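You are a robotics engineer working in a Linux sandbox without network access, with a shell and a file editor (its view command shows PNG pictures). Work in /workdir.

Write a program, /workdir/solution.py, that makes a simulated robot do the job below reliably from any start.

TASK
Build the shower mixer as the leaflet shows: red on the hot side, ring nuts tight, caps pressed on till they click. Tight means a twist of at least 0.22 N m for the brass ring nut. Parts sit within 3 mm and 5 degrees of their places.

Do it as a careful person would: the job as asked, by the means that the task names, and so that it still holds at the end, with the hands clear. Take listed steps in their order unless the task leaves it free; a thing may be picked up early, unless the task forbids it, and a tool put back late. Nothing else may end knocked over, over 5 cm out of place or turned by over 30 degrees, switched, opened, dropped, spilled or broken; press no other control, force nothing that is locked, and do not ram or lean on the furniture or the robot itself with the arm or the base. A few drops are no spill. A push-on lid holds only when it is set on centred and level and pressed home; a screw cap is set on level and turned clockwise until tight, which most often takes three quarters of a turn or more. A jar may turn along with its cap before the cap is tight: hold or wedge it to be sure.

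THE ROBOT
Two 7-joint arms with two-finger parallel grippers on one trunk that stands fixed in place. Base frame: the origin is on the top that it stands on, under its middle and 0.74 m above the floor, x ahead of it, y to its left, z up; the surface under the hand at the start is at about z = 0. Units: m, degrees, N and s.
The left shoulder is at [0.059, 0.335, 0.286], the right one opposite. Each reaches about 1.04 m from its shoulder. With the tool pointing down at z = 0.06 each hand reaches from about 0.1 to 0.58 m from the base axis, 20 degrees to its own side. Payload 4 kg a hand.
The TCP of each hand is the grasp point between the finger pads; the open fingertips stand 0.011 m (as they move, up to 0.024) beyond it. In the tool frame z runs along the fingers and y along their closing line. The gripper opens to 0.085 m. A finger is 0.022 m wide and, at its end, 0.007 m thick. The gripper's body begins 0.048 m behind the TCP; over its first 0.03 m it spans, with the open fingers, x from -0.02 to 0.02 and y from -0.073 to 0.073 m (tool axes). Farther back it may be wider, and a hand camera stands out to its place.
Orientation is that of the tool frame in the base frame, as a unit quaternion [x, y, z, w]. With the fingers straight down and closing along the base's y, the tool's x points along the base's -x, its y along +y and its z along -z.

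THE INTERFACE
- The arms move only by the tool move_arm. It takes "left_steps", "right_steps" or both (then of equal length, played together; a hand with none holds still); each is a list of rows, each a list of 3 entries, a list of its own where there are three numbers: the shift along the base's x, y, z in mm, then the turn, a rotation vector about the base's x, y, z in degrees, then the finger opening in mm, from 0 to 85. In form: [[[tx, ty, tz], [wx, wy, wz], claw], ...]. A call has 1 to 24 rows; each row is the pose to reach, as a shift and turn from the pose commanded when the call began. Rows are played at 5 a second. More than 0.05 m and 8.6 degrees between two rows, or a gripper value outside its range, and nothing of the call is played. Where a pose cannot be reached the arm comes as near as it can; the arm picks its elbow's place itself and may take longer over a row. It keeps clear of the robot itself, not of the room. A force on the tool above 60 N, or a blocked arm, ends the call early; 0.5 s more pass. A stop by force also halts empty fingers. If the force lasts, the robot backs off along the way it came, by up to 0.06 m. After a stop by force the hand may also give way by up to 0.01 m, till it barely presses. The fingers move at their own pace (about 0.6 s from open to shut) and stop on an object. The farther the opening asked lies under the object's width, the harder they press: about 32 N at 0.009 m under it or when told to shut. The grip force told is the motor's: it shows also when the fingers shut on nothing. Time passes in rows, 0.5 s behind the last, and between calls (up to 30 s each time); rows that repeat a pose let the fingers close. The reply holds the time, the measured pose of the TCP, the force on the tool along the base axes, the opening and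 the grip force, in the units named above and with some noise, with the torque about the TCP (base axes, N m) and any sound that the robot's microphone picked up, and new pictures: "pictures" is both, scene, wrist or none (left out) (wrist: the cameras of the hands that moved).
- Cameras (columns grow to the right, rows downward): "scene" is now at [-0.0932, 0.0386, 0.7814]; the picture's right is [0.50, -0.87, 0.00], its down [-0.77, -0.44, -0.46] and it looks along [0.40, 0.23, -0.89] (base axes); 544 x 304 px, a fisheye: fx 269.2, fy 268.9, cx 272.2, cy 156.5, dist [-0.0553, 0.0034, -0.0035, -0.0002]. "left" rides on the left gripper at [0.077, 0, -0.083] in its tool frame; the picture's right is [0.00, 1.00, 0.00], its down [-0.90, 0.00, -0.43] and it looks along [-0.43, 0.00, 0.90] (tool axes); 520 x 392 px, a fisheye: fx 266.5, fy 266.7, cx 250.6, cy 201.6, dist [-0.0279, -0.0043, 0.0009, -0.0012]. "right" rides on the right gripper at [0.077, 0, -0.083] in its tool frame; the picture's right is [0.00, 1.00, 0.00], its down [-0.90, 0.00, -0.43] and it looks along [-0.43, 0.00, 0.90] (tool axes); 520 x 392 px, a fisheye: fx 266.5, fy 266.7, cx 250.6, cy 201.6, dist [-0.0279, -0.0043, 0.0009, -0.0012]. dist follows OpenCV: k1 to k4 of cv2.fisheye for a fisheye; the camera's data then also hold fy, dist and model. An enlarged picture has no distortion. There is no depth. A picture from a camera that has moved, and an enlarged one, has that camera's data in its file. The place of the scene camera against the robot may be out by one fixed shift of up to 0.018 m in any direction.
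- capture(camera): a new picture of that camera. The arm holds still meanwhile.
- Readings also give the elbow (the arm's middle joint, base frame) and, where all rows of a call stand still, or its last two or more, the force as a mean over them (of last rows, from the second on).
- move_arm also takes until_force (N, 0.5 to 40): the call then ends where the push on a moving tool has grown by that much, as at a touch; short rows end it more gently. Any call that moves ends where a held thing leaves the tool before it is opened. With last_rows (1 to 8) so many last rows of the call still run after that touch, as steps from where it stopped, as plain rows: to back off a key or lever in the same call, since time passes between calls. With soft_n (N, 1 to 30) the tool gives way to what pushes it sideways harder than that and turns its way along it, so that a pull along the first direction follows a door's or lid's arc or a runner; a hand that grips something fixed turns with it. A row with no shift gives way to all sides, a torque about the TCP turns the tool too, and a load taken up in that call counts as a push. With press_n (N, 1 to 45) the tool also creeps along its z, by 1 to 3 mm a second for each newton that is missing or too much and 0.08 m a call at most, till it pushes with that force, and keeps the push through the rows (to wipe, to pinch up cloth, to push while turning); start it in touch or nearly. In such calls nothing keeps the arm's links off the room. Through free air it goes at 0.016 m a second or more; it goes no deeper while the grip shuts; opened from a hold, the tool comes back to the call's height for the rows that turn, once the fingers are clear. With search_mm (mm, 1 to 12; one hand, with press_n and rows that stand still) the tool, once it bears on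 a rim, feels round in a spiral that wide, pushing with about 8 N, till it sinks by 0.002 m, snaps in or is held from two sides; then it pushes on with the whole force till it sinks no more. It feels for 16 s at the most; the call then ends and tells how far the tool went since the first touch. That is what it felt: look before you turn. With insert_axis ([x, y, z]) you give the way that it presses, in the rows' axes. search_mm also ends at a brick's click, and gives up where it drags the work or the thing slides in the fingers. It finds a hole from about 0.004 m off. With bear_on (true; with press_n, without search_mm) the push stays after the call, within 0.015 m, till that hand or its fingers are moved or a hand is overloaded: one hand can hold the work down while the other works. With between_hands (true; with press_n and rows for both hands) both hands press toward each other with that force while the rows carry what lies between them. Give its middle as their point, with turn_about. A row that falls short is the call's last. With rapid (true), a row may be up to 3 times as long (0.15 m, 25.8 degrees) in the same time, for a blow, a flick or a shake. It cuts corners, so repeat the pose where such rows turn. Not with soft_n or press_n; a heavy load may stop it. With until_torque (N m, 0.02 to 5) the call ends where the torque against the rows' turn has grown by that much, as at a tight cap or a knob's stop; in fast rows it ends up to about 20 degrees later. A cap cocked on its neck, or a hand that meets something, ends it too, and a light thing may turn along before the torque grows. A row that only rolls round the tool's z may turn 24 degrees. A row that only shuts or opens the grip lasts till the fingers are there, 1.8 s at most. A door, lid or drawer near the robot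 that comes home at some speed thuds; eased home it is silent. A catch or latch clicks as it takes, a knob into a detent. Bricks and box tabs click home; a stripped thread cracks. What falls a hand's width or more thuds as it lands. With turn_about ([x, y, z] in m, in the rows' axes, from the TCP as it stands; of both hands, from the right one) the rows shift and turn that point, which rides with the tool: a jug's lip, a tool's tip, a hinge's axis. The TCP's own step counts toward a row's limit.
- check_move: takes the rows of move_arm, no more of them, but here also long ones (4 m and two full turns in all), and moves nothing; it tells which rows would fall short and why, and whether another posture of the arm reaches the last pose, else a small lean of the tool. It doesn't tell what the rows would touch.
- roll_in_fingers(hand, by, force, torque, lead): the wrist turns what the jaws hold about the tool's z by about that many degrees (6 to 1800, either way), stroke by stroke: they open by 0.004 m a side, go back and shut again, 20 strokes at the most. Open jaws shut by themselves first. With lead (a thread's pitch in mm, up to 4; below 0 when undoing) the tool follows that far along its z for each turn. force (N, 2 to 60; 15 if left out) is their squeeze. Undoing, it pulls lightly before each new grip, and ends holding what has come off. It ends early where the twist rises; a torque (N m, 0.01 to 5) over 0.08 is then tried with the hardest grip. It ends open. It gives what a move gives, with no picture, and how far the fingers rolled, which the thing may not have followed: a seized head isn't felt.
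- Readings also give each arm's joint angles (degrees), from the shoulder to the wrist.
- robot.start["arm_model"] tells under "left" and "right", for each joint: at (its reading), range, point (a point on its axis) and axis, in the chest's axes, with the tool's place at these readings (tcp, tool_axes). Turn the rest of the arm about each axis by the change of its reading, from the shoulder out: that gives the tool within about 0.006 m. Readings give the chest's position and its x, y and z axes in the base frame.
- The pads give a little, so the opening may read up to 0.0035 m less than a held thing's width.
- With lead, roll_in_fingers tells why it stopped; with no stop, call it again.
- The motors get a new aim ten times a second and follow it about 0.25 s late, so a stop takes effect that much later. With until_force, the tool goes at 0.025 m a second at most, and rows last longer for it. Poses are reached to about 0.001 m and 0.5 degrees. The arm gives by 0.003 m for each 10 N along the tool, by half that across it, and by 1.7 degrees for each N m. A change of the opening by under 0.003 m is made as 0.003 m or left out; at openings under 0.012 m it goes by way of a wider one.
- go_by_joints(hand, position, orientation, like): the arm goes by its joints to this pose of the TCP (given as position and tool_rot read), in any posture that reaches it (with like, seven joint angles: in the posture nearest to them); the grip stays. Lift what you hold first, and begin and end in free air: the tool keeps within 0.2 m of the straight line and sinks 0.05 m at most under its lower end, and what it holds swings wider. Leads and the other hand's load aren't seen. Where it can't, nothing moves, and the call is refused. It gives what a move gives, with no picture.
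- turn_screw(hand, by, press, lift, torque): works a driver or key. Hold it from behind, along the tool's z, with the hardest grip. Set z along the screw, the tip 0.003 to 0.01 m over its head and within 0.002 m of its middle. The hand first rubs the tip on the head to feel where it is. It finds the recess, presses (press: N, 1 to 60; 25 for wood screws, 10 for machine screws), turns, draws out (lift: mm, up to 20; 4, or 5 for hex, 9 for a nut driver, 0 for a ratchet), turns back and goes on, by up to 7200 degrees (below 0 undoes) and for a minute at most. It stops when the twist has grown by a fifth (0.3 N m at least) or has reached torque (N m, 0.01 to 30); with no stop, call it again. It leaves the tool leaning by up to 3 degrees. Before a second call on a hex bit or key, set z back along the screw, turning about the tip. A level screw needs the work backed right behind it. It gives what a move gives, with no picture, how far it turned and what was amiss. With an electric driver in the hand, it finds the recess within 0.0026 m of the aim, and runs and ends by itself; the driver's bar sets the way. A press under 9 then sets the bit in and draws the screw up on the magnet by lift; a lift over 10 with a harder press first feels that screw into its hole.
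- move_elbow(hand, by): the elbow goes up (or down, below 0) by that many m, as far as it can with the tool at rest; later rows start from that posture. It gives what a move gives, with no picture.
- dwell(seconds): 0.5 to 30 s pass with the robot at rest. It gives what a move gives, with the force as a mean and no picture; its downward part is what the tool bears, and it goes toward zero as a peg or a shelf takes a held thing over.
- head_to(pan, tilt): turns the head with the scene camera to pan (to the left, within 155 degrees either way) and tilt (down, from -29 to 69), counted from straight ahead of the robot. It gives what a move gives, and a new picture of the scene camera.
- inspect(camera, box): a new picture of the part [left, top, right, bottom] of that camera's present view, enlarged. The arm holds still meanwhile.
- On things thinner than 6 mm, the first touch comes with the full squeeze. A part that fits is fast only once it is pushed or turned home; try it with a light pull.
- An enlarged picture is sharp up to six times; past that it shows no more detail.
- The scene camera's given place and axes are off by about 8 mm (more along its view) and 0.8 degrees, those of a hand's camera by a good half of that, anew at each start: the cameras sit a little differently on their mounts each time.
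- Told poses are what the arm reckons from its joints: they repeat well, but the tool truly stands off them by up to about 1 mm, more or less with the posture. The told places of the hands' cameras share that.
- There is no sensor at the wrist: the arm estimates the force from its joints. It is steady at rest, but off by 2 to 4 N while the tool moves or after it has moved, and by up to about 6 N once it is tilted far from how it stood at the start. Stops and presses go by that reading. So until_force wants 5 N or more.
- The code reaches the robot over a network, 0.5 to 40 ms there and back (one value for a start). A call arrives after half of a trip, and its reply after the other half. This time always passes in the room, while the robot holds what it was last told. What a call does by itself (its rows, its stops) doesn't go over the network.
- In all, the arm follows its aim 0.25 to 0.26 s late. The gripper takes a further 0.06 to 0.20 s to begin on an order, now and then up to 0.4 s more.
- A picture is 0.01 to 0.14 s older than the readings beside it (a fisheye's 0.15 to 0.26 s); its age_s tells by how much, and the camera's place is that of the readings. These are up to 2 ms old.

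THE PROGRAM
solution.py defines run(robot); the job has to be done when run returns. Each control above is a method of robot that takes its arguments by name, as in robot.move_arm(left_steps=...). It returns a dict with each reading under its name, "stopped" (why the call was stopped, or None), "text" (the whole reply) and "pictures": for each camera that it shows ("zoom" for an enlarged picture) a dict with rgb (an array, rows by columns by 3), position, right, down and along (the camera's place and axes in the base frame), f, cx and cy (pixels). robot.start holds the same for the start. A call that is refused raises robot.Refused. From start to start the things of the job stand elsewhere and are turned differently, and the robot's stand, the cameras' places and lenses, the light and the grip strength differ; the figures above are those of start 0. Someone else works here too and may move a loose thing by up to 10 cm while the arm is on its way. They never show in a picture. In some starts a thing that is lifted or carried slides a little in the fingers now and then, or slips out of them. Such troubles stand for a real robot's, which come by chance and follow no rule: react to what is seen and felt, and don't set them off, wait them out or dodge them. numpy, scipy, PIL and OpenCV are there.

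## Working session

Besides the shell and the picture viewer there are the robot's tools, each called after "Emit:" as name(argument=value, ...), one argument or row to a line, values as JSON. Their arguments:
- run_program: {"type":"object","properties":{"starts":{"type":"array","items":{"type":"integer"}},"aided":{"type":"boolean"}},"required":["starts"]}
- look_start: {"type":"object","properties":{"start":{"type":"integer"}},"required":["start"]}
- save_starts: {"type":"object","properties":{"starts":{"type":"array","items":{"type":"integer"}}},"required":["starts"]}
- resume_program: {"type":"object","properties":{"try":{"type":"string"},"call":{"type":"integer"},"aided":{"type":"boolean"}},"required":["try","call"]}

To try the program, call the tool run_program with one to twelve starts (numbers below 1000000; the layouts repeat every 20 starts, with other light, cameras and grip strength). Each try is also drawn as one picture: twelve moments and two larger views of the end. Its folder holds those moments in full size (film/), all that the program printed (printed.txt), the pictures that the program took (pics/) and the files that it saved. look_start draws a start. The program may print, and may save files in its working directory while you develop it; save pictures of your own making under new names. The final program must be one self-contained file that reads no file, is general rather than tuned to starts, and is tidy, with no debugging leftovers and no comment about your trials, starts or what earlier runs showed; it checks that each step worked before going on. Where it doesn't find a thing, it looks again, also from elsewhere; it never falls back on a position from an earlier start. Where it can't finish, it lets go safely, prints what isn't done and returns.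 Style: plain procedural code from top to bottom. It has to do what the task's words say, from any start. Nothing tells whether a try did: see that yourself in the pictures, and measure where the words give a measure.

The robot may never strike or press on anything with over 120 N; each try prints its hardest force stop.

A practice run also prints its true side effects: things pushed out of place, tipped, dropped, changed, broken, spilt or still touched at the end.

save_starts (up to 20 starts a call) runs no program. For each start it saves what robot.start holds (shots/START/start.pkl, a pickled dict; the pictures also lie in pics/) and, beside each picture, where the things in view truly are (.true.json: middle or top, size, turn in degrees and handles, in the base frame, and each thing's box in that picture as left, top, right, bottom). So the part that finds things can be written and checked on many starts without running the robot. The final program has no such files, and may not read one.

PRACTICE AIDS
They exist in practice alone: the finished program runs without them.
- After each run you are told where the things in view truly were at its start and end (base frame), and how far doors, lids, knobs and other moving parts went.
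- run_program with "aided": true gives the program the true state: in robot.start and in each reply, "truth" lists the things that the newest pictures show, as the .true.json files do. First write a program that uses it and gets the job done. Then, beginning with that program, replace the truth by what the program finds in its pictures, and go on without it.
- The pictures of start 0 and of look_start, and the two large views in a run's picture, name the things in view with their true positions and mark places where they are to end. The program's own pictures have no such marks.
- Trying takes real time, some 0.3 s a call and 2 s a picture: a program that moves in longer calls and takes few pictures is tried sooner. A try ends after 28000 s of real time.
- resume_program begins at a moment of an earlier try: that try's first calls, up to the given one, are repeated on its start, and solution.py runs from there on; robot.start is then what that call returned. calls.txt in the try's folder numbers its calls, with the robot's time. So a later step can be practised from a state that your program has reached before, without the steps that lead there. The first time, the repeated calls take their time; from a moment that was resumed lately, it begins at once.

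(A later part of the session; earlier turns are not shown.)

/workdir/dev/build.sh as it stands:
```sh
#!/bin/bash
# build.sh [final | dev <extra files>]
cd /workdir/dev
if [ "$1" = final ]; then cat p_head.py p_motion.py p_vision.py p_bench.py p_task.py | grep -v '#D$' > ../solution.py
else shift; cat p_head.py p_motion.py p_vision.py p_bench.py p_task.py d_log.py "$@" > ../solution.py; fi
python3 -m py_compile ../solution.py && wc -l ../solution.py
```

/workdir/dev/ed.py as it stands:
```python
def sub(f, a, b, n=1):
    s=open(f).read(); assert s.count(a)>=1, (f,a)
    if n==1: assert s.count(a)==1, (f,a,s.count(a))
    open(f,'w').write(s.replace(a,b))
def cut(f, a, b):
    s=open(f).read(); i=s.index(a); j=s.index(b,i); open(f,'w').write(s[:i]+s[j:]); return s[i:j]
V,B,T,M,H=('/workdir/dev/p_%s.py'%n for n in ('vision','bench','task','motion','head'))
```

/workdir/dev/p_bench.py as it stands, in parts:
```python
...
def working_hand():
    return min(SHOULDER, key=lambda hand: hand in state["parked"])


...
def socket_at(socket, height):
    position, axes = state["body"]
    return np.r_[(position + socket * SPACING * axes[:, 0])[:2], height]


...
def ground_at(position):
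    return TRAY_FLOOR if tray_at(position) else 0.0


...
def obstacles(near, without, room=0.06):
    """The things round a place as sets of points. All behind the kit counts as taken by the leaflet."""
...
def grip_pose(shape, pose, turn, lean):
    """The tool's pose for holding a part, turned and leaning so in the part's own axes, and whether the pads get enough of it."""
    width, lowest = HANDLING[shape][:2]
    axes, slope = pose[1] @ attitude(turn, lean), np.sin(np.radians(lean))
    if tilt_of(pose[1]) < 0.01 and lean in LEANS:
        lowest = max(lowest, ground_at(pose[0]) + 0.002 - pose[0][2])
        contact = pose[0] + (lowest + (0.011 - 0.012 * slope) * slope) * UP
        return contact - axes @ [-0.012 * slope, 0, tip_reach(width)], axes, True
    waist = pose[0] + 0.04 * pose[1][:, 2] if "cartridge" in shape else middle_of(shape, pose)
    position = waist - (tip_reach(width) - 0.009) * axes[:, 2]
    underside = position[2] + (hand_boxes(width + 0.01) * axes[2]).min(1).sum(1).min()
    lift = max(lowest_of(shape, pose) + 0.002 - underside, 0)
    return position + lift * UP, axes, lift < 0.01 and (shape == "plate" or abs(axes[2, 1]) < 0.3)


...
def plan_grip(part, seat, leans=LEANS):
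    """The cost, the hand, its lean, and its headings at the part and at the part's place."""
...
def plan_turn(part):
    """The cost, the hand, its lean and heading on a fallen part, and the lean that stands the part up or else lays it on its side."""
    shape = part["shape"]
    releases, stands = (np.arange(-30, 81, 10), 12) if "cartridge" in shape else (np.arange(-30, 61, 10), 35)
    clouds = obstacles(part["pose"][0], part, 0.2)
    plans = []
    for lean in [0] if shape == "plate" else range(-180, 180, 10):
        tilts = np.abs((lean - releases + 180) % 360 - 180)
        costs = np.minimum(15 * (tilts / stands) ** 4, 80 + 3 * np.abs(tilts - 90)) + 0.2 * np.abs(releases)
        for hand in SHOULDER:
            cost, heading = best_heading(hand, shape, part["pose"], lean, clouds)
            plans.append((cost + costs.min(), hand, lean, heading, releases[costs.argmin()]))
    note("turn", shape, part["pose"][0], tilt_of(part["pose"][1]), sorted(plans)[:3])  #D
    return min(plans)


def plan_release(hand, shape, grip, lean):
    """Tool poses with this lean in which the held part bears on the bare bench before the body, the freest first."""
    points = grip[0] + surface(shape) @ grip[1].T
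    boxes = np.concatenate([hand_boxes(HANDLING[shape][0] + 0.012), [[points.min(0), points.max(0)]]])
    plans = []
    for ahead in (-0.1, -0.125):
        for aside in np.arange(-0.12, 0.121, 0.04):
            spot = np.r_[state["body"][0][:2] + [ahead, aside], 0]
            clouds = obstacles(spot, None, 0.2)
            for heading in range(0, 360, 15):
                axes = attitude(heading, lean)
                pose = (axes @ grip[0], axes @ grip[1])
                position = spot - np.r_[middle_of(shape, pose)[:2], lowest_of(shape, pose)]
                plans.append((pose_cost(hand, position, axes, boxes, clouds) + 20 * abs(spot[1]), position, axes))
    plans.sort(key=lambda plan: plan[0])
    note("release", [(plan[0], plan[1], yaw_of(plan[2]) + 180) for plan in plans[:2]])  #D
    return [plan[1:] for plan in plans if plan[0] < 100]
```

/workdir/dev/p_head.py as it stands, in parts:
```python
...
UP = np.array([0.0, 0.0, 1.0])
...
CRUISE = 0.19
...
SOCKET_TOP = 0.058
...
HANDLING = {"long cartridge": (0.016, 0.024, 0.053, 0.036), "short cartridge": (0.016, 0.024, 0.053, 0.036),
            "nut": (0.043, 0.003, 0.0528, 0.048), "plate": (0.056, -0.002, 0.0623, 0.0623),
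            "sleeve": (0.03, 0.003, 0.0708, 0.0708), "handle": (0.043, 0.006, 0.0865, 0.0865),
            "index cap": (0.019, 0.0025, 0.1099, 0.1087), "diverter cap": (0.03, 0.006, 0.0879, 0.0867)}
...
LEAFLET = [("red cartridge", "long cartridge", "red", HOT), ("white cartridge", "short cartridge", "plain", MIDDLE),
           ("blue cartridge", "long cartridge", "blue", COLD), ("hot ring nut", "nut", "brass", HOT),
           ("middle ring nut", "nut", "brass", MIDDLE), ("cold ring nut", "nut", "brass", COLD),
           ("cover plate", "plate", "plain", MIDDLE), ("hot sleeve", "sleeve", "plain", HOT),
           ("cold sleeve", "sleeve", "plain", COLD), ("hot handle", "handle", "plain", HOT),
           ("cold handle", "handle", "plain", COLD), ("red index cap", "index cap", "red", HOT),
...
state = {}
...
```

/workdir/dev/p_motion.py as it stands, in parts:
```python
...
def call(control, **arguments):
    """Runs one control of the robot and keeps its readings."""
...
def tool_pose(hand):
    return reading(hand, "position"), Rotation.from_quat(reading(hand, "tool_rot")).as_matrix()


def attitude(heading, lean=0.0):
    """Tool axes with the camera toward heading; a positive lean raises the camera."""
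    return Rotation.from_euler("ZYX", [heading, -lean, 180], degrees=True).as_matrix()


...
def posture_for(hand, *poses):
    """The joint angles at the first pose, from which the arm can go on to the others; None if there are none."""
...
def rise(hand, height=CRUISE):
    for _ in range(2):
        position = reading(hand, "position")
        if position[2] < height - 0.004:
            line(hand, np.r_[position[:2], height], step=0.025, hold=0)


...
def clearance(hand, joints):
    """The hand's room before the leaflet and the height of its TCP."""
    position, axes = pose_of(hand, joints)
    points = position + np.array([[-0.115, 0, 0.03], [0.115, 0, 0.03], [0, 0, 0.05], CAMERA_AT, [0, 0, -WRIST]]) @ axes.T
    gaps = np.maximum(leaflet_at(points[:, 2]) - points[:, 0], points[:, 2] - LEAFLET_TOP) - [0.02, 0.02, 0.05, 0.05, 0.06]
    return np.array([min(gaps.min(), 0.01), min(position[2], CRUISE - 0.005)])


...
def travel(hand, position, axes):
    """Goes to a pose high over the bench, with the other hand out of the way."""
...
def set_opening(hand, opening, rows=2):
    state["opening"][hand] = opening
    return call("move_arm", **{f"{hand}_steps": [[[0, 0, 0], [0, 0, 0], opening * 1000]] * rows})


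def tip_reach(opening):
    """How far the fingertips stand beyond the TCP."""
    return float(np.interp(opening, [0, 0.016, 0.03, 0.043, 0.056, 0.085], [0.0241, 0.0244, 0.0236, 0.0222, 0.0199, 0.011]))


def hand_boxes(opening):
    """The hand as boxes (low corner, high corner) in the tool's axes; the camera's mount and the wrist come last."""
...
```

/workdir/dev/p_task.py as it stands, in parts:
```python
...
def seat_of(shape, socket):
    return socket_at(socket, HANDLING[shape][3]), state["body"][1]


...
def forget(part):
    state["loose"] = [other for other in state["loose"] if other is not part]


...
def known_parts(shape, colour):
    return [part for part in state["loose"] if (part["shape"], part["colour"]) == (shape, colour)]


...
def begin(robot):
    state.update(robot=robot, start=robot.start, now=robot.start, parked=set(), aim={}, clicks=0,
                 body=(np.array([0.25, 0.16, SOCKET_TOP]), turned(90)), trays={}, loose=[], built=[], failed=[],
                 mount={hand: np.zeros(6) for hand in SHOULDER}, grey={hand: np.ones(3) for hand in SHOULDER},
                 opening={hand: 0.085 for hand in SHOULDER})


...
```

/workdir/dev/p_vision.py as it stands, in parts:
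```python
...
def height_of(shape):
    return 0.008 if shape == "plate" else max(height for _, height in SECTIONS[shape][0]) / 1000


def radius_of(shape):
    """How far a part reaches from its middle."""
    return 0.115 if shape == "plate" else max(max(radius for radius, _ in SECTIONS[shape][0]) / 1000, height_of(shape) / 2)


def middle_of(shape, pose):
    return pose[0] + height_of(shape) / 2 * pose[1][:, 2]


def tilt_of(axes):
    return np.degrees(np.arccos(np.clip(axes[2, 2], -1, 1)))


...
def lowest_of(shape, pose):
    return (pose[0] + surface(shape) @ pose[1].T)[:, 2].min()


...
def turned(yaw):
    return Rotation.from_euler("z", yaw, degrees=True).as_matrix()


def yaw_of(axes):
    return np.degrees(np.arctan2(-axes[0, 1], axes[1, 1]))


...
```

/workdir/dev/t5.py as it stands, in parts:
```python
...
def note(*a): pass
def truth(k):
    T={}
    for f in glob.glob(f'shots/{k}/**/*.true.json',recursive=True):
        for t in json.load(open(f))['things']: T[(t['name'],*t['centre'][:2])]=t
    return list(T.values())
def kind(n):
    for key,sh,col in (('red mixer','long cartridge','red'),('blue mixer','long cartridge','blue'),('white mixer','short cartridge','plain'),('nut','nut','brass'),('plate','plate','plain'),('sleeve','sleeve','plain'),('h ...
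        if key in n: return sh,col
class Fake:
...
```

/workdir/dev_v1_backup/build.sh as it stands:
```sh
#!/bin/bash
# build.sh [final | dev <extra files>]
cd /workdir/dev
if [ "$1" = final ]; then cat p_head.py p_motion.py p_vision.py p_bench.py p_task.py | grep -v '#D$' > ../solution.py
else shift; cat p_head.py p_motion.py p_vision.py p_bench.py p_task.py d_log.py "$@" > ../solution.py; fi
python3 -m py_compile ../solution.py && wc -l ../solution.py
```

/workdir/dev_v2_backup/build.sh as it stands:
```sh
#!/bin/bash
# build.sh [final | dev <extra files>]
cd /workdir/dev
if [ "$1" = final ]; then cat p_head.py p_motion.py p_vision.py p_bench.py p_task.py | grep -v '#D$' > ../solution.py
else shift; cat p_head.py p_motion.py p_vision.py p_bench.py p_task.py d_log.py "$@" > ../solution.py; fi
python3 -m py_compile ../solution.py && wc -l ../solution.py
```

```bash
cd /workdir
dev/build.sh dev; cat > dev/t14.py <<'E'
# offline: turning plans for fallen parts at random places
import sys; sys.path.insert(0,'dev')
from t5 import *
import t5
rng=np.random.default_rng(int(sys.argv[1]))
for k in map(int,sys.argv[1:]):
    T=truth(k); R=t5.R=Fake(); begin(R)
    B=(0.26,0.17) if k==11 else (0.31,0.22) if k in (0,6,8,15,19) else (0.31,0.12)
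    state['body']=(np.r_[B,SOCKET_TOP],turned(90))
    state['trays']={'small tray':(np.r_[B[0]-0.03,B[1]+0.26,0.011],turned(90)),'large tray':(np.r_[B[0]-0.03,B[1]-0.295,0.011],turned(90))}
    ALL=[dict(shape=kind(t['name'])[0],colour=kind(t['name'])[1],pose=(np.r_[t['centre'][:2],t['foot_top_z'][0]],turned(t['yaw']))) for t in T if kind(t['name'])]
    for step,tilt in ((0,97),(1,97),(2,97),(3,180),(4,90),(5,180),(6,10),(7,90),(9,90),(11,180),(12,90),(13,180)):
        name,sh,col,sock=LEAFLET[step]; state['loose']=list(ALL); state['built']=[]
        for i,(n,s,c,so) in enumerate(LEAFLET[:step+1]):
            if known_parts(s,c): forget(known_parts(s,c)[0])
            if i<step: state['built'].append((s,seat_of(s,so)))
        while True:
            a=Rotation.from_euler('ZY',[rng.uniform(0,360) if sh!='plate' else 80,tilt],degrees=True).as_matrix()
            p=np.r_[B[0]+rng.uniform(-0.13,0.08),B[1]+(rng.uniform(0.0,0.3) if step<6 or step in(11,12) else rng.uniform(-0.3,0)),0]
            p[2]=ground_at(p)-lowest_of(sh,(p*[1,1,0],a))+(0.03 if sh=='plate' else 0)
            cl=obstacles(p,None,0.1)
            if sh=='plate' or not cl or np.linalg.norm(np.concatenate(cl)[:,:2]-middle_of(sh,(p,a))[:2],axis=1).min()>radius_of(sh)*0.8+0.003: break
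        part=dict(shape=sh,colour=col,pose=(p,a)); out=[]; t0=time.time()
        for go in range(4):
            c,h,ln,hd,rel=plan_turn(part)
            if not np.isfinite(c): out.append('NO GRIP'); break
            q,ax,_=grip_pose(sh,part['pose'],hd-yaw_of(part['pose'][1]),ln); assert travel(h,np.r_[q[:2],CRUISE],ax)
            grip=((part['pose'][0]-q)@ax,ax.T@part['pose'][1])
            P=plan_release(h,sh,grip,rel)
            if not P: out.append(f'{h[0]} c{c:.0f} L{ln} R{rel} NO RELEASE'); break
            q2,a2=P[0]; assert travel(h,np.r_[q2[:2],CRUISE],a2)
            pose=(q2+a2@grip[0],a2@grip[1]); tl=tilt_of(pose[1]); under=q2[2]+(hand_boxes(HANDLING[sh][0])*a2[2]).min(1).sum(1).min()
            out.append(f"{h[0]} c{c:.0f} P{np.degrees(np.arcsin(ax[2,0])):.0f} R{rel} n{len(P)} res{tl:.0f} u{under*1000:.0f}")
            if tl<45:
                cost=plan_grip(dict(shape=sh,pose=(np.r_[middle_of(sh,pose)[:2],0],turned(yaw_of(pose[1])))),seat_of(sh,sock)); out.append(f'then {cost[1][0]}{cost[2]}/{cost[0]:.0f}'); break
            az=np.degrees(np.arctan2(pose[1][1,2],pose[1][0,2])); a=Rotation.from_euler('ZY',[az,97 if 'cart' in sh else 90],degrees=True).as_matrix()
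            m=middle_of(sh,pose); f=m-height_of(sh)/2*a[:,2]; f[2]-=lowest_of(sh,(f,a)); part=dict(part,pose=(f,a))
        print(k,sh[:9],tilt,(p[:2]*1000-np.multiply(B,1000)).round(),' | '.join(out),f'{time.time()-t0:.0f}s',flush=True)
E
for k in 11 0 2; do python3 dev/t14.py $k > /tmp/t14_$k.txt 2>&1 & done; wait; cat /tmp/t14_{11,0,2}.txt
```

```text
1456 ../solution.py
11 long cart 97 [-72.  41.] l c16 P-27 R70 n27 res0 u15 | then l15/36 5s
11 short car 97 [-72.  25.] l c84 P-12 R-20 n80 res90 u7 | r c17 P-17 R80 n1 res0 u-4 | then r0/21 8s
11 long cart 97 [-123.   60.] l c94 P33 R40 n47 res90 u6 | r c18 P-17 R80 n1 res0 u-4 | then r0/21 8s
11 nut 180 [ 79. 138.] l c112 P-30 R60 n19 res90 u7 | l c43 P10 R60 n17 res40 u4 | then l20/24 7s
11 nut 90 [-119.   10.] l c8 P-38 R30 n57 res20 u0 | then r0/10 3s
11 nut 180 [-111.   52.] l c93 P-30 R60 n25 res90 u7 | l c44 P10 R60 n20 res40 u4 | then l20/23 6s
11 plate 10 [-125.  -48.] NO GRIP 0s
11 sleeve 90 [-103.  -78.] r c5 P57 R-10 n93 res20 u3 | then r0/8 4s
11 handle 90 [-117. -120.] r c14 L80 R60 NO RELEASE 2s
11 index cap 180 [-124.  242.] l c96 P-40 R50 n19 res90 u-5 | l c48 P10 R60 n19 res40 u2 | then l15/35 5s
11 index cap 90 [-110.    5.] l c83 P20 R60 n17 res50 u0 | l c48 P10 R60 n19 res40 u2 | then l15/34 5s
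11 diverter  180 [ -84. -205.] l c90 P-40 R50 n20 res90 u1 | r c20 L90 R60 NO RELEASE 5s
0 long cart 97 [-73.  12.] l c12 P-37 R60 n76 res0 u24 | then l5/23 5s
0 short car 97 [-59. 117.] l c93 P-23 R-30 n71 res90 u5 | r c17 P-17 R80 n1 res0 u-4 | then r0/21 7s
0 long cart 97 [-88.  27.] l c90 P22 R30 n94 res90 u7 | r c15 P-26 R70 n1 res0 u14 | then r0/21 8s
0 nut 180 [73.  4.] r c220 P10 R60 n6 res130 u9 | l c21 P0 R60 n28 res30 u2 | then l20/24 7s
0 nut 90 [-37. 279.] l c15 P-10 R60 n25 res20 u-1 | then l20/22 4s
0 nut 180 [-22. 279.] l c91 P-40 R50 n64 res90 u7 | r c16 P-10 R60 n4 res20 u-1 | then r15/15 7s
0 plate 10 [-116.  -48.] NO GRIP 0s
0 sleeve 90 [ -12. -222.] l c15 P-19 R50 n46 res20 u-1 | then r0/12 4s
0 handle 90 [  57. -232.] r c17 P-10 R60 n4 res20 u3 | then r0/1 4s
0 index cap 180 [-69. 176.] l c96 P-40 R50 n45 res90 u-5 | r c14 P-10 R60 n4 res20 u-4 | then r0/21 5s
0 index cap 90 [-43. 245.] l c8 P-40 R30 n38 res20 u-1 | then l5/24 4s
0 diverter  180 [  71. -189.] l c116 P-50 R40 n39 res90 u1 | r c13 P-20 R50 n3 res20 u2 | then r0/3 5s
2 long cart 97 [-118.   82.] l c14 P-37 R60 n35 res0 u24 | then l0/21 5s
2 short car 97 [-91. 104.] l c94 P22 R30 n146 res90 u7 | l c16 P-26 R70 n21 res0 u14 | then l10/25 8s
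2 long cart 97 [-107.   31.] l c11 P-47 R50 n64 res0 u24 | then l0/21 5s
2 nut 180 [-92. 181.] l c110 P-40 R50 n42 res90 u7 | r c18 P-10 R60 n1 res20 u-1 | then r15/15 7s
2 nut 90 [-24. 281.] r c14 P-19 R50 n3 res20 u-1 | then r0/6 3s
2 nut 180 [ -9. 185.] l c100 P-40 R50 n38 res90 u7 | r c18 P-10 R60 n1 res20 u-1 | then r15/15 8s
2 plate 10 [-24. -11.] l c421 P10 R0 n10 res0 u-5 | then r0/7 1s
2 sleeve 90 [  -1. -214.] r c14 P-10 R60 n2 res20 u-2 | then r0/8 4s
2 handle 90 [-119.   -7.] l c10 P-29 R40 n36 res20 u4 | then l0/1 3s
2 index cap 180 [-112.   76.] l c91 P-40 R50 n22 res90 u-5 | r c20 P-10 R60 n2 res20 u-2 | then r0/21 7s
2 index cap 90 [-45. 292.] r c8 P40 R-30 n39 res20 u-1 | then r0/21 4s
2 diverter  180 [  73. -287.] r c111 P-50 R40 n7 res90 u1 | l c13 P-19 R50 n25 res20 u3 | then l0/3 5s
```

```bash
cd /workdir; python3 - <<'E'
exec(open('/workdir/dev/ed.py').read())
sub(B,'''    for ahead in (-0.1, -0.125):
        for aside in np.arange(-0.12, 0.121, 0.04):
            spot = np.r_[state["body"][0][:2] + [ahead, aside], 0]
''','''    for ahead in (-0.085, -0.11, -0.135):
        for aside in np.arange(-0.3, 0.181, 0.04):
            spot = state["body"][0] + [ahead, aside, 0]
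            spot[2] = ground_at(spot)
''')
sub(B,'+ 20 * abs(spot[1])','+ 30 * abs(spot[1]) + 10 * (spot[2] > 0)')
sub(B,'''    releases, stands = (np.arange(-30, 81, 10), 12) if "cartridge" in shape else (np.arange(-30, 61, 10), 35)
''','''    releases = np.arange(-30, 81 if "cartridge" in shape else 61, 10)
    stands = 12 if "cartridge" in shape else 3 if shape == "plate" else 35
''')
sub(B,'for lean in [0] if shape == "plate" else range(-180, 180, 10):','for lean in range(-180, 180, 10):')
E
for k in 11 0 2; do python3 dev/t14.py $k > /tmp/t14_$k.txt 2>&1 & done; wait; cat /tmp/t14_{11,0,2}.txt | cut -c1-150
```

```text
11 long cart 97 [-72.  41.] l c16 P-27 R70 n39 res0 u15 | then r0/25 6s
11 short car 97 [-72.  25.] l c84 P-12 R-20 n95 res90 u7 | r c14 P-27 R70 n5 res0 u15 | then r0/21 11s
11 long cart 97 [-123.   60.] l c94 P33 R40 n79 res90 u6 | r c16 P-17 R80 n5 res0 u-4 | then r0/21 11s
11 nut 180 [ 79. 138.] l c112 P-30 R60 n26 res90 u7 | r c20 P0 R60 n3 res30 u2 | then r15/15 9s
11 nut 90 [-119.   10.] l c8 P-38 R30 n72 res20 u0 | then l5/9 4s
11 nut 180 [-111.   52.] l c93 P-30 R60 n31 res90 u7 | r c20 P0 R60 n3 res30 u2 | then r15/15 8s
11 plate 10 [-125.  -48.] r c2 P0 R10 n16 res0 u-7 | then r0/3 1s
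11 sleeve 90 [-103.  -78.] r c5 P57 R-10 n132 res20 u3 | then r0/8 5s
11 handle 90 [-117. -120.] r c14 P-10 R60 n3 res20 u3 | then r0/1 4s
11 index cap 180 [-124.  242.] l c96 P-40 R50 n71 res90 u-5 | r c20 P0 R60 n27 res30 u-1 | then r0/21 7s
11 index cap 90 [-110.    5.] l c83 P20 R60 n45 res50 u0 | r c20 P0 R60 n15 res30 u-3 | then r0/21 7s
11 diverter  180 [ -84. -205.] l c90 P-40 R50 n53 res90 u1 | r c20 P0 R60 n16 res30 u4 | then r0/1 8s
0 long cart 97 [-73.  12.] l c12 P-37 R60 n97 res0 u24 | then l0/21 7s
0 short car 97 [-59. 117.] l c93 P-23 R-30 n83 res90 u5 | r c16 P-17 R80 n1 res0 u-4 | then r0/21 10s
0 long cart 97 [-88.  27.] l c90 P22 R30 n129 res90 u7 | r c10 P-47 R50 n39 res0 u24 | then r0/21 11s
0 nut 180 [73.  4.] r c220 P10 R60 n5 res130 u9 | r c10 P-29 R40 n19 res20 u-0 | then r15/15 9s
0 nut 90 [-37. 279.] l c15 P-10 R60 n19 res20 u-1 | then l20/25 5s
0 nut 180 [-22. 279.] l c91 P-40 R50 n82 res90 u7 | r c10 P-30 R40 n19 res20 u-1 | then r15/15 9s
0 plate 10 [-116.  -48.] r c2 P0 R10 n10 res0 u-7 | then r0/3 2s
0 sleeve 90 [ -12. -222.] l c15 P-19 R50 n48 res20 u-1 | then r0/12 6s
0 handle 90 [  57. -232.] r c17 P-10 R60 n1 res20 u7 | then r0/1 4s
0 index cap 180 [-69. 176.] l c96 P-40 R50 n100 res90 u-5 | r c19 P-10 R60 n13 res20 u-0 | then r0/21 8s
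0 index cap 90 [-43. 245.] l c8 P-40 R30 n141 res20 u-1 | then l5/24 5s
0 diverter  180 [  71. -189.] l c116 P-50 R40 n100 res90 u1 | r c11 P-29 R40 n74 res20 u4 | then r0/1 8s
2 long cart 97 [-118.   82.] l c14 P-37 R60 n59 res0 u24 | then l0/21 7s
2 short car 97 [-91. 104.] l c94 P22 R30 n169 res90 u7 | r c16 P-17 R80 n4 res0 u-4 | then r0/21 11s
2 long cart 97 [-107.   31.] l c11 P-47 R50 n110 res0 u24 | then l0/21 7s
2 nut 180 [-92. 181.] l c110 P-40 R50 n53 res90 u7 | r c14 P-10 R60 n5 res20 u-1 | then r15/15 9s
2 nut 90 [-24. 281.] r c14 P-19 R50 n8 res20 u-1 | then r0/6 4s
2 nut 180 [ -9. 185.] l c100 P-40 R50 n53 res90 u7 | r c14 P-10 R60 n5 res20 u-1 | then r15/15 10s
2 plate 10 [-24. -11.] r c420 P0 R10 n30 res0 u-7 | then r0/3 2s
2 sleeve 90 [  -1. -214.] r c14 P-10 R60 n6 res20 u-2 | then r0/8 5s
2 handle 90 [-119.   -7.] l c10 P-29 R40 n57 res20 u4 | then l0/2 4s
2 index cap 180 [-112.   76.] l c91 P-40 R50 n68 res90 u-5 | r c20 P0 R60 n45 res30 u-1 | then r0/21 9s
2 index cap 90 [-45. 292.] r c8 P40 R-30 n125 res20 u-1 | then r15/26 6s
2 diverter  180 [  73. -287.] r c111 P-50 R40 n87 res90 u1 | l c21 P-0 R60 n46 res30 u3 | then r0/6 9s
```

```bash
cd /workdir; python3 - <<'E'
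exec(open('/workdir/dev/ed.py').read())
sub(B,'''    position = waist - (tip_reach(width) - 0.009) * axes[:, 2]
''','''    position = waist - (tip_reach(width) - (0.002 if shape == "plate" else 0.009)) * axes[:, 2]
''')
sub(B,'''    return position + lift * UP, axes, lift < 0.01 and (shape == "plate" or abs(axes[2, 1]) < 0.3)''',
'''    return position + lift * UP, axes, lift < 0.01 and axes[2, 0] > -0.65 and (shape == "plate" or abs(axes[2, 1]) < 0.3)''')
E
cat > dev/e16.py <<'E'

# deliberate drops on the way to the mixer (test harness)
_offer = offer; DROPPED = set(); RNG = []
def offer(hand, shape, socket, grip, heading, lean):
    step = len(state['built'])
    if not RNG:
        RNG.append(np.random.default_rng(int(abs(state['start']['pictures']['left']['f']) * 1e4)))
        RNG.append({int(RNG[0].choice(g)) for g in ([0, 1, 2], [3, 4, 5], [6, 7, 8, 9, 10], [11, 12, 13])})
        print('drops at', sorted(RNG[1]))
    if step in RNG[1] and step not in DROPPED:
        DROPPED.add(step); rng = RNG[0]; rise(hand)
        p, a = tool_pose(hand)
        for _ in range(100):
            q = p + rng.uniform(0.25, 0.85) * (socket_at(socket, CRUISE) - p) + [rng.uniform(-0.07, 0.02), 0, 0]
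            b = a if shape == 'plate' else attitude(rng.uniform(-180, 180), rng.uniform(15, 50))
            j = posture_for(hand, (q, b))
            if j is not None and clearance(hand, j)[0] > 0: break
        travel(hand, q, b); w = state['opening'][hand]
        set_opening(hand, 0.075); set_opening(hand, w); note('DROP', shape, q)
    return _offer(hand, shape, socket, grip, heading, lean)
_find_fallen = find_fallen
def find_fallen(shape, colour, places):
    part = _find_fallen(shape, colour, places)
    T = call('capture', camera=working_hand()).get('truth') or []
    T += call('capture', camera='scene').get('truth') or []
    key = {'long cartridge': colour + ' mixer', 'short cartridge': 'white mixer', 'index cap': colour + ' index'}.get(shape, shape.split()[0])
    T = {str(t['centre']): t for t in T if key in t['name']}.values()
    line_ = ['FOUND', shape, part and (middle_of(shape, part['pose']) * 1000).round(1), part and round(tilt_of(part['pose'][1])), 'TRUE', [(np.array(t['centre']) * 1000, t.get('tilt')) for t in T]]
    note(*line_)
    return part
E
dev/build.sh dev e16.py
```

```text
1488 ../solution.py
```

Emit:
run_program(
  starts=[2,6,13],
  aided=true,
)

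```text
start 2: the program ran to its end; ended at 398 s after 178 calls; force stops 0; side effects: none; picture: runs/028_start2/film.png
truly, at the start (base frame, m): red mixer cartridge middle [0.35, 0.38, 0.044], turned -90.0 degrees; white mixer cartridge middle [0.405, 0.355, 0.033], turned 18.0 degrees; blue mixer cartridge middle [0.35, 0.44, 0.044], turned -90.0 degrees; chrome cover plate middle [0.35, -0.149, 0.015], turned -87.0 degrees; chrome sleeve middle [0.275, -0.082, 0.011], turned -87.0 degrees; black fluted handle middle [0.207, -0.08, 0.015], turned -87.0 degrees; chrome sleeve middle [0.278, -0.152, 0.011], turned -87.0 degrees; black fluted handle middle [0.211, -0.16, 0.015], turned -87.0 degrees; brass ring nut middle [0.278, 0.447, 0.011], turned -90.0 degrees; brass ring nut middle [0.278, 0.38, 0.011], turned -90.0 degrees; brass ring nut middle [0.278, 0.312, 0.011], turned -90.0 degrees; red index cap middle [0.212, 0.345, 0.011], turned -90.0 degrees; blue index cap middle [0.212, 0.415, 0.011], turned -90.0 degrees; chrome diverter cap middle [0.244, -0.234, 0.016], turned -87.0 degrees; teal beach shorts middle [0.534, 0.54, 0.034], its own corners (two of the hem, then the upper outer ends) [[0.488, 0.551, 0.001], [0.497, 0.422, 0.001], [0.602, 0.422, 0.006], [0.627, 0.571, 0.002]], the middle of its top edge [0.554, 0.465, 0.001], 18% lying open; shower mixer leaflet middle [0.553, 0.14, 0.133], turned -89.0 degrees
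truly, at the end (base frame, m): red mixer cartridge middle [0.32, 0.311, 0.017], turned -23.0 degrees; white mixer cartridge middle [0.405, 0.355, 0.033], turned 18.0 degrees; blue mixer cartridge middle [0.35, 0.44, 0.044], turned -90.0 degrees; chrome cover plate middle [0.35, -0.149, 0.015], turned -87.0 degrees; chrome sleeve middle [0.275, -0.082, 0.011], turned -87.0 degrees; black fluted handle middle [0.207, -0.08, 0.015], turned -87.0 degrees; chrome sleeve middle [0.278, -0.152, 0.011], turned -87.0 degrees; black fluted handle middle [0.211, -0.16, 0.015], turned -87.0 degrees; brass ring nut middle [0.278, 0.447, 0.011], turned -90.0 degrees; brass ring nut middle [0.278, 0.38, 0.011], turned -90.0 degrees; brass ring nut middle [0.278, 0.313, 0.011], turned -90.0 degrees; red index cap middle [0.212, 0.345, 0.011], turned -90.0 degrees; blue index cap middle [0.212, 0.415, 0.011], turned -90.0 degrees; chrome diverter cap middle [0.244, -0.234, 0.016], turned -87.0 degrees; teal beach shorts middle [0.534, 0.54, 0.034], its own corners (two of the hem, then the upper outer ends) [[0.488, 0.551, 0.001], [0.497, 0.422, 0.001], [0.602, 0.422, 0.006], [0.627, 0.571, 0.002]], the middle of its top edge [0.554, 0.465, 0.001], 18% lying open; cartridge tray middle [0.28, 0.38, 0.006], turned -90.0 degrees
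drops at [0, 5, 10, 13]
Stopping: no long cartridge is to be found.
Not done: red cartridge, white cartridge, blue cartridge, hot ring nut, middle ring nut, cold ring nut, cover plate, hot sleeve, cold sleeve, hot handle, cold handle, red index cap, blue index cap, diverter cap

start 6: the program ran to its end; ended at 545 s after 220 calls; force stops 0; side effects: none; picture: runs/028_start6/film.png
truly, at the start (base frame, m): red mixer cartridge middle [0.35, 0.48, 0.044], turned -90.0 degrees; white mixer cartridge middle [0.408, 0.384, 0.033], turned -105.0 degrees; blue mixer cartridge middle [0.35, 0.54, 0.044], turned -90.0 degrees; chrome cover plate middle [0.353, -0.061, 0.015], turned -84.0 degrees; chrome sleeve middle [0.286, 0.024, 0.011], turned 112.0 degrees; black fluted handle middle [0.207, 0.0, 0.015], turned -84.0 degrees; chrome sleeve middle [0.281, -0.068, 0.011], turned -84.0 degrees; black fluted handle middle [0.214, -0.079, 0.015], turned -84.0 degrees; brass ring nut middle [0.278, 0.547, 0.011], turned -90.0 degrees; brass ring nut middle [0.278, 0.48, 0.011], turned -90.0 degrees; brass ring nut middle [0.278, 0.412, 0.011], turned -90.0 degrees; red index cap middle [0.212, 0.445, 0.011], turned -90.0 degrees; blue index cap middle [0.212, 0.515, 0.011], turned -90.0 degrees; chrome diverter cap middle [0.251, -0.151, 0.016], turned -84.0 degrees; shower mixer leaflet middle [0.547, 0.232, 0.133], turned -88.0 degrees; teal beach shorts middle [0.534, 0.64, 0.034], its own corners (two of the hem, then the upper outer ends) [[0.489, 0.651, 0.001], [0.497, 0.522, 0.001], [0.602, 0.522, 0.006], [0.627, 0.671, 0.002]], the middle of its top edge [0.554, 0.565, 0.001], 18% lying open
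truly, at the end (base frame, m): red mixer cartridge middle [0.346, 0.453, 0.013], turned 85.0 degrees; white mixer cartridge middle [0.408, 0.384, 0.033], turned -105.0 degrees; blue mixer cartridge middle [0.35, 0.54, 0.044], turned -90.0 degrees; chrome cover plate middle [0.353, -0.061, 0.015], turned -84.0 degrees; chrome sleeve middle [0.286, 0.024, 0.011], turned 112.0 degrees; black fluted handle middle [0.207, 0.0, 0.015], turned -84.0 degrees; chrome sleeve middle [0.281, -0.068, 0.011], turned -84.0 degrees; black fluted handle middle [0.214, -0.079, 0.015], turned -84.0 degrees; brass ring nut middle [0.278, 0.547, 0.011], turned -90.0 degrees; brass ring nut middle [0.278, 0.48, 0.011], turned -90.0 degrees; brass ring nut middle [0.272, 0.411, 0.011], turned -92.0 degrees; red index cap middle [0.212, 0.445, 0.011], turned -90.0 degrees; blue index cap middle [0.212, 0.515, 0.011], turned -90.0 degrees; chrome diverter cap middle [0.251, -0.151, 0.016], turned -84.0 degrees; cartridge tray middle [0.28, 0.48, 0.006], turned -90.0 degrees; teal beach shorts middle [0.534, 0.64, 0.034], its own corners (two of the hem, then the upper outer ends) [[0.489, 0.651, 0.001], [0.497, 0.522, 0.001], [0.602, 0.522, 0.006], [0.627, 0.671, 0.002]], the middle of its top edge [0.554, 0.565, 0.001], 18% lying open
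drops at [0, 5, 10, 13]
Stopping: no long cartridge is to be found.
Not done: red cartridge, white cartridge, blue cartridge, hot ring nut, middle ring nut, cold ring nut, cover plate, hot sleeve, cold sleeve, hot handle, cold handle, red index cap, blue index cap, diverter cap

start 13: the program ran to its end; ended at 1283 s after 487 calls; force stops 0; side effects: none; picture: runs/028_start13/film.png
truly, at the start (base frame, m): red mixer cartridge middle [0.404, 0.401, 0.04], turned 133.0 degrees; white mixer cartridge middle [0.284, 0.306, 0.037], turned -41.0 degrees; blue mixer cartridge middle [0.35, 0.44, 0.044], turned -90.0 degrees; chrome cover plate middle [0.36, -0.171, 0.015], turned -93.0 degrees; chrome sleeve middle [0.291, -0.098, 0.011], turned -93.0 degrees; black fluted handle middle [0.223, -0.09, 0.015], turned -93.0 degrees; chrome sleeve middle [0.288, -0.168, 0.011], turned -93.0 degrees; black fluted handle middle [0.22, -0.17, 0.015], turned -93.0 degrees; brass ring nut middle [0.278, 0.447, 0.011], turned -90.0 degrees; brass ring nut middle [0.278, 0.38, 0.011], turned -90.0 degrees; brass ring nut middle [0.396, 0.25, 0.007], turned -90.0 degrees; red index cap middle [0.212, 0.345, 0.011], turned -90.0 degrees; blue index cap middle [0.212, 0.415, 0.011], turned -90.0 degrees; chrome diverter cap middle [0.247, -0.247, 0.016], turned -93.0 degrees; teal beach shorts middle [0.534, 0.54, 0.034], its own corners (two of the hem, then the upper outer ends) [[0.488, 0.551, 0.001], [0.497, 0.422, 0.001], [0.602, 0.422, 0.006], [0.627, 0.571, 0.002]], the middle of its top edge [0.554, 0.465, 0.001], 18% lying open; shower mixer leaflet middle [0.552, 0.138, 0.133], turned -91.0 degrees
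truly, at the end (base frame, m): red mixer cartridge middle [0.311, 0.194, 0.076], turned -129.0 degrees; white mixer cartridge middle [0.242, 0.339, 0.014], turned 68.0 degrees; blue mixer cartridge middle [0.343, 0.439, 0.044], turned -87.0 degrees; chrome cover plate middle [0.36, -0.171, 0.015], turned -93.0 degrees; chrome sleeve middle [0.291, -0.098, 0.011], turned -93.0 degrees; black fluted handle middle [0.223, -0.09, 0.015], turned -93.0 degrees; chrome sleeve middle [0.288, -0.168, 0.011], turned -93.0 degrees; black fluted handle middle [0.22, -0.17, 0.015], turned -93.0 degrees; brass ring nut middle [0.271, 0.441, 0.011], turned -87.0 degrees; brass ring nut middle [0.274, 0.374, 0.011], turned -87.0 degrees; brass ring nut middle [0.396, 0.25, 0.007], turned -90.0 degrees; red index cap middle [0.209, 0.335, 0.011], turned -86.0 degrees; blue index cap middle [0.205, 0.406, 0.011], turned -86.0 degrees; chrome diverter cap middle [0.247, -0.247, 0.016], turned -93.0 degrees; teal beach shorts middle [0.534, 0.54, 0.034], its own corners (two of the hem, then the upper outer ends) [[0.488, 0.551, 0.001], [0.497, 0.422, 0.001], [0.602, 0.422, 0.006], [0.627, 0.571, 0.002]], the middle of its top edge [0.554, 0.465, 0.001], 18% lying open; cartridge tray middle [0.275, 0.374, 0.006], turned -86.0 degrees
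drops at [0, 5, 10, 13]
Stopping: no short cartridge is to be found.
Not done: white cartridge, blue cartridge, hot ring nut, middle ring nut, cold ring nut, cover plate, hot sleeve, cold sleeve, hot handle, cold handle, red index cap, blue index cap, diverter cap
```

```bash
cd /workdir; sed -n '/DROP/,$p' runs/028_start2/log.txt | grep -v -E '^[0-9]+ view|# scan|# tray' | cut -c1-260 | head -70
```

```text
# DROP long cartridge [0.2861 0.2933 0.1904]
69 move l t158.6 p[286.1 293.3 190.2] hd-160.4 ln46.8 rl0.2 F[-1.3 1.1 0.0] T[0.23 -0.15 0.08] w15.2 g0.0 j[-28 38 -34 104 0 86 152] e0.62  
70 go_b l t166.3 p[301.9 389.7 348.3] hd0.0 ln-8.0 rl0.1 F[-0.5 1.2 -0.5] T[-0.15 -0.13 0.0] w15.2 g0.0 j[-17 -2 -4 102 2 88 12] e0.71  
73 go_b l t173.2 p[301.5 119.9 348.6] hd0.0 ln-7.9 rl0.1 F[0.5 1.2 0.1] T[-0.01 0.21 0.07] w15.2 g0.0 j[36 6 0 93 -5 87 -36] e0.70  
76 go_b l t179.0 p[301.8 -170.1 348.1] hd0.0 ln-7.8 rl0.1 F[1.4 1.2 -0.4] T[-0.05 0.25 -0.09] w15.2 g0.1 j[60 39 -2 44 -6 101 -62] e0.61  
79 go_b l t187.0 p[310.4 195.1 190.0] hd-30.0 ln0.1 rl-0.1 F[0.6 -0.7 0.7] T[0.13 0.01 0.07] w15.2 g0.0 j[28 6 0 124 0 49 2] e0.70  
80 move l t188.1 p[310.5 195.0 190.0] hd-30.5 ln0.1 rl-0.1 F[0.9 -0.6 0.4] T[0.05 0.03 -0.02] w27.2 g0.0 j[28 6 0 124 0 49 3] e0.70  
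# check [4.212 -4.272 0.01101] [-0.6414 0.05443 0] 0.2302
83 go_b l t193.1 p[310.9 194.9 189.7] hd29.9 ln-0.1 rl0.1 F[0.1 1.1 0.5] T[0.08 -0.02 -0.08] w27.2 g0.1 j[32 6 5 124 -1 50 -57] e0.70  
# check [0.5769 0.6653 15.98] [0.1307 0.08654 0.0002477] 0.1861
86 go_b l t198.1 p[310.9 194.9 189.5] hd-29.8 ln-0.1 rl0.2 F[0.2 0.8 0.4] T[-0.12 -0.03 -0.14] w27.2 g0.0 j[27 6 -2 124 0 49 1] e0.70  
# check [3.887 -4.315 -0.009917] [-0.163 -0.2008 -0.0003536] 0.2071
89 go_b l t202.1 p[301.8 389.6 348.8] hd0.1 ln-8.1 rl-0.1 F[1.4 0.6 -0.4] T[0.03 0.17 -0.02] w27.2 g0.0 j[-8 -3 3 102 2 89 12] e0.71  
92 go_b l t208.9 p[301.4 119.4 348.5] hd0.1 ln-7.9 rl-0.1 F[1.5 1.3 -0.2] T[-0.02 0.31 -0.02] w27.2 g0.1 j[35 6 -2 93 -5 87 -36] e0.70  
95 go_b l t214.8 p[301.2 -170.0 348.2] hd0.1 ln-7.9 rl-0.1 F[1.1 2.0 -0.5] T[-0.26 0.04 0.0] w27.2 g0.1 j[60 39 -1 44 -6 101 -62] e0.61  
98 go_b l t222.8 p[301.7 390.0 348.1] hd0.0 ln-7.7 rl0.2 F[0.5 0.9 -0.8] T[-0.04 -0.06 0.14] w27.2 g0.1 j[-4 -3 8 102 2 88 11] e0.71  
99 move l t224.4 p[301.9 390.0 348.0] hd0.0 ln-7.8 rl0.2 F[0.6 1.0 -0.8] T[-0.04 -0.05 0.14] w85.1 g0.1 j[-4 -3 8 102 2 88 11] e0.71  
102 go_b l t228.6 p[301.2 119.0 348.9] hd-0.1 ln-7.9 rl0.1 F[0.0 1.3 -1.3] T[0.06 -0.02 0.13] w85.1 g0.0 j[32 6 -4 93 -4 88 -36] e0.70  
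103 move l t229.6 p[301.4 119.5 349.1] hd0.0 ln-7.9 rl0.1 F[0.0 1.3 -1.4] T[0.08 -0.03 0.14] w85.1 g0.0 j[32 6 -4 93 -4 88 -36] e0.70  
106 go_b l t233.6 p[301.5 -171.0 348.9] hd0.0 ln-7.6 rl0.1 F[-0.3 1.0 0.4] T[0.0 -0.02 -0.11] w85.1 g0.0 j[60 39 -1 44 -6 101 -62] e0.61  
107 move l t234.6 p[301.7 -170.5 349.4] hd0.0 ln-7.6 rl0.0 F[-0.3 0.8 0.5] T[0.02 0.06 -0.14] w85.1 g0.0 j[60 39 -1 44 -6 101 -62] e0.61  
# changed ([310 289], [332 330])
110 go_b l t239.2 p[320.5 289.0 348.5] hd0.4 ln-7.9 rl0.1 F[0.0 0.1 -0.5] T[0.04 0.05 0.0] w85.1 g0.1 j[17 -1 9 100 -1 88 -8] e0.71  
# fallen [363 312.7 100.9] 12.68 0.4407 True plain
113 go_b l t249.5 p[342.8 329.8 348.4] hd0.4 ln-8.0 rl0.1 F[-0.5 -1.3 0.9] T[0.29 -0.07 -0.19] w85.1 g0.1 j[13 2 13 98 0 89 0] e0.71  
# fallen [362.8 319.9 64.84] 14.27 0.5186 True plain
# fallen [369.7 368.2 94.41] 16.63 0.4499 True plain
# FOUND long cartridge None None TRUE (([320 311 17], 103))
118 go_b l t261.5 p[294.8 400.3 348.4] hd69.9 ln-8.0 rl-0.1 F[0.3 -1.1 -0.7] T[0.22 0.1 -0.14] w85.1 g0.1 j[-23 -5 1 104 -6 86 -45] e0.71  
121 go_b l t268.7 p[293.9 130.0 348.1] hd70.0 ln-8.0 rl-0.0 F[0.2 0.5 -1.0] T[0.01 -0.06 -0.01] w85.1 g0.0 j[30 -2 -2 101 -8 79 -101] e0.71  
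124 go_b l t274.0 p[293.8 -159.9 348.4] hd70.0 ln-8.1 rl-0.1 F[0.0 0.4 -0.6] T[0.17 0.08 -0.05] w85.1 g0.0 j[61 28 0 62 -6 84 -131] e0.66  
127 go_b l t285.7 p[301.7 390.3 348.4] hd-0.2 ln-7.8 rl-0.1 F[1.0 -0.2 0.1] T[0.16 0.05 0.0] w85.1 g0.1 j[-11 -3 2 102 2 88 12] e0.71  
128 move l t286.6 p[301.9 390.2 348.4] hd-0.2 ln-7.8 rl-0.1 F[1.0 -0.2 0.1] T[0.16 0.05 -0.01] w85.1 g0.0 j[-11 -3 2 102 2 88 12] e0.71  
131 go_b l t290.9 p[301.5 119.7 348.7] hd-0.1 ln-8.1 rl-0.0 F[1.4 0.8 -0.7] T[-0.14 0.42 -0.18] w85.1 g0.1 j[35 6 -1 93 -5 88 -36] e0.70  
132 move l t291.9 p[301.6 120.1 348.8] hd-0.1 ln-8.1 rl-0.1 F[1.5 0.8 -0.6] T[-0.12 0.45 -0.19] w85.1 g0.0 j[35 6 -1 93 -5 88 -36] e0.70  
135 go_b l t296.0 p[302.0 -170.8 348.1] hd-0.1 ln-7.8 rl-0.1 F[0.7 1.1 -0.3] T[0.04 0.08 -0.12] w85.1 g0.1 j[59 39 -2 44 -6 101 -62] e0.61  
136 move l t296.9 p[302.0 -170.2 348.6] hd-0.1 ln-7.8 rl-0.2 F[0.5 1.3 -0.2] T[-0.07 0.14 -0.14] w85.1 g0.1 j[59 39 -2 44 -6 101 -62] e0.61  
# changed ([308 287], [332 331])
139 go_b l t301.5 p[318.9 287.1 348.6] hd0.1 ln-7.8 rl0.2 F[1.7 -1.0 0.0] T[0.3 0.32 0.01] w85.1 g0.1 j[16 -1 8 100 -1 88 -8] e0.71  
142 go_b l t312.0 p[342.8 330.7 348.8] hd0.0 ln-7.9 rl0.1 F[-1.2 -0.3 -0.4] T[0.04 -0.24 0.15] w85.1 g0.0 j[11 2 12 98 0 89 1] e0.71  
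# fallen [363 320.3 66.04] 14.16 0.5224 True plain
# fallen [369.2 367 100.5] 15.27 0.4017 True plain
# FOUND long cartridge None None TRUE (([320 311 17], 103))
147 go_b l t325.2 p[294.5 379.3 348.2] hd-69.9 ln-7.8 rl-0.1 F[-0.3 -0.6 -0.5] T[0.37 -0.17 -0.18] w85.1 g0.0 j[1 -8 3 107 8 84 71] e0.70  
150 go_b l t332.1 p[294.0 109.1 348.0] hd-70.2 ln-8.3 rl0.0 F[0.8 2.3 -0.7] T[-0.3 0.0 -0.04] w85.1 g0.0 j[44 7 -2 92 4 89 23] e0.70  
153 go_b l t339.7 p[318.7 605.1 345.6] hd20.0 ln0.3 rl-0.2 F[1.0 -0.9 -0.4] T[0.22 0.05 -0.05] w85.1 g0.1 j[-43 9 5 90 -1 81 28] e0.70  
154 go_b r t346.4 p[294.3 -180.3 348.7] hd-69.8 ln-8.0 rl-0.1 F[-0.5 0.4 -2.4] T[0.0 -0.07 -0.06] w85.1 g0.0 j[22 -5 -1 104 -8 81 -92] e0.70  
157 go_b r t357.0 p[318.7 -605.4 345.8] hd-19.9 ln-0.0 rl0.2 F[2.2 0.1 -0.8] T[0.15 0.43 0.06] w85.1 g0.1 j[-44 9 4 89 -1 82 28] e0.70  
158 go_b l t359.2 p[301.8 389.0 348.6] hd-0.3 ln-7.7 rl0.1 F[-0.3 1.4 0.0] T[0.04 -0.15 -0.02] w85.1 g0.0 j[-23 -3 -10 102 1 88 13] e0.71  
159 move l t360.2 p[302.2 389.5 348.4] hd-0.2 ln-7.8 rl-0.0 F[-0.3 1.3 -0.1] T[0.11 -0.13 -0.05] w85.1 g0.1 j[-23 -2 -10 102 1 88 13] e0.71  
162 go_b l t364.7 p[301.2 119.6 348.6] hd-0.1 ln-8.0 rl-0.1 F[0.0 1.5 0.4] T[-0.13 0.1 0.07] w85.1 g0.0 j[32 6 -4 93 -4 87 -36] e0.70  
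163 move l t365.6 p[301.4 120.0 348.8] hd-0.1 ln-8.0 rl-0.1 F[0.0 1.5 0.4] T[-0.13 0.09 0.09] w85.1 g0.1 j[32 6 -4 93 -4 87 -36] e0.70  
166 go_b l t369.7 p[300.8 -170.3 348.1] hd-0.1 ln-8.0 rl-0.0 F[-0.7 1.8 0.7] T[-0.16 -0.28 0.07] w85.1 g0.1 j[60 39 -2 44 -6 101 -62] e0.61  
167 move l t370.6 p[301.2 -169.9 348.6] hd-0.1 ln-8.0 rl-0.1 F[-0.6 1.5 0.7] T[-0.18 -0.24 0.08] w85.1 g0.0 j[60 39 -2 44 -6 101 -62] e0.61  
# changed ([311 289], [334 339])
170 go_b l t375.2 p[321.3 288.8 348.4] hd0.2 ln-7.7 rl0.2 F[1.1 -0.4 0.2] T[0.11 -0.03 0.12] w85.1 g0.0 j[16 -1 9 100 -1 88 -8] e0.71  
# fallen [364.1 312.3 100.6] 14.38 0.4651 True plain
173 go_b l t385.7 p[345.1 338.8 348.4] hd0.2 ln-8.1 rl-0.2 F[-1.6 -0.6 0.8] T[0.14 0.0 -0.25] w85.1 g0.0 j[11 2 14 97 0 89 2] e0.71  
# fallen [371.1 323.2 101.4] 13.65 0.4809 True plain
# fallen [369.9 369.6 99.2] 13.49 0.4757 True plain
# FOUND long cartridge None None TRUE (([320 311 17], 103))
178 go_b l t398.1 p[318.9 605.3 345.9] hd20.0 ln-0.0 rl-0.2 F[0.9 0.0 -1.2] T[0.07 0.06 -0.1] w85.1 g0.0 j[-46 9 1 89 0 82 27] e0.70  
# cpu 95.07
```

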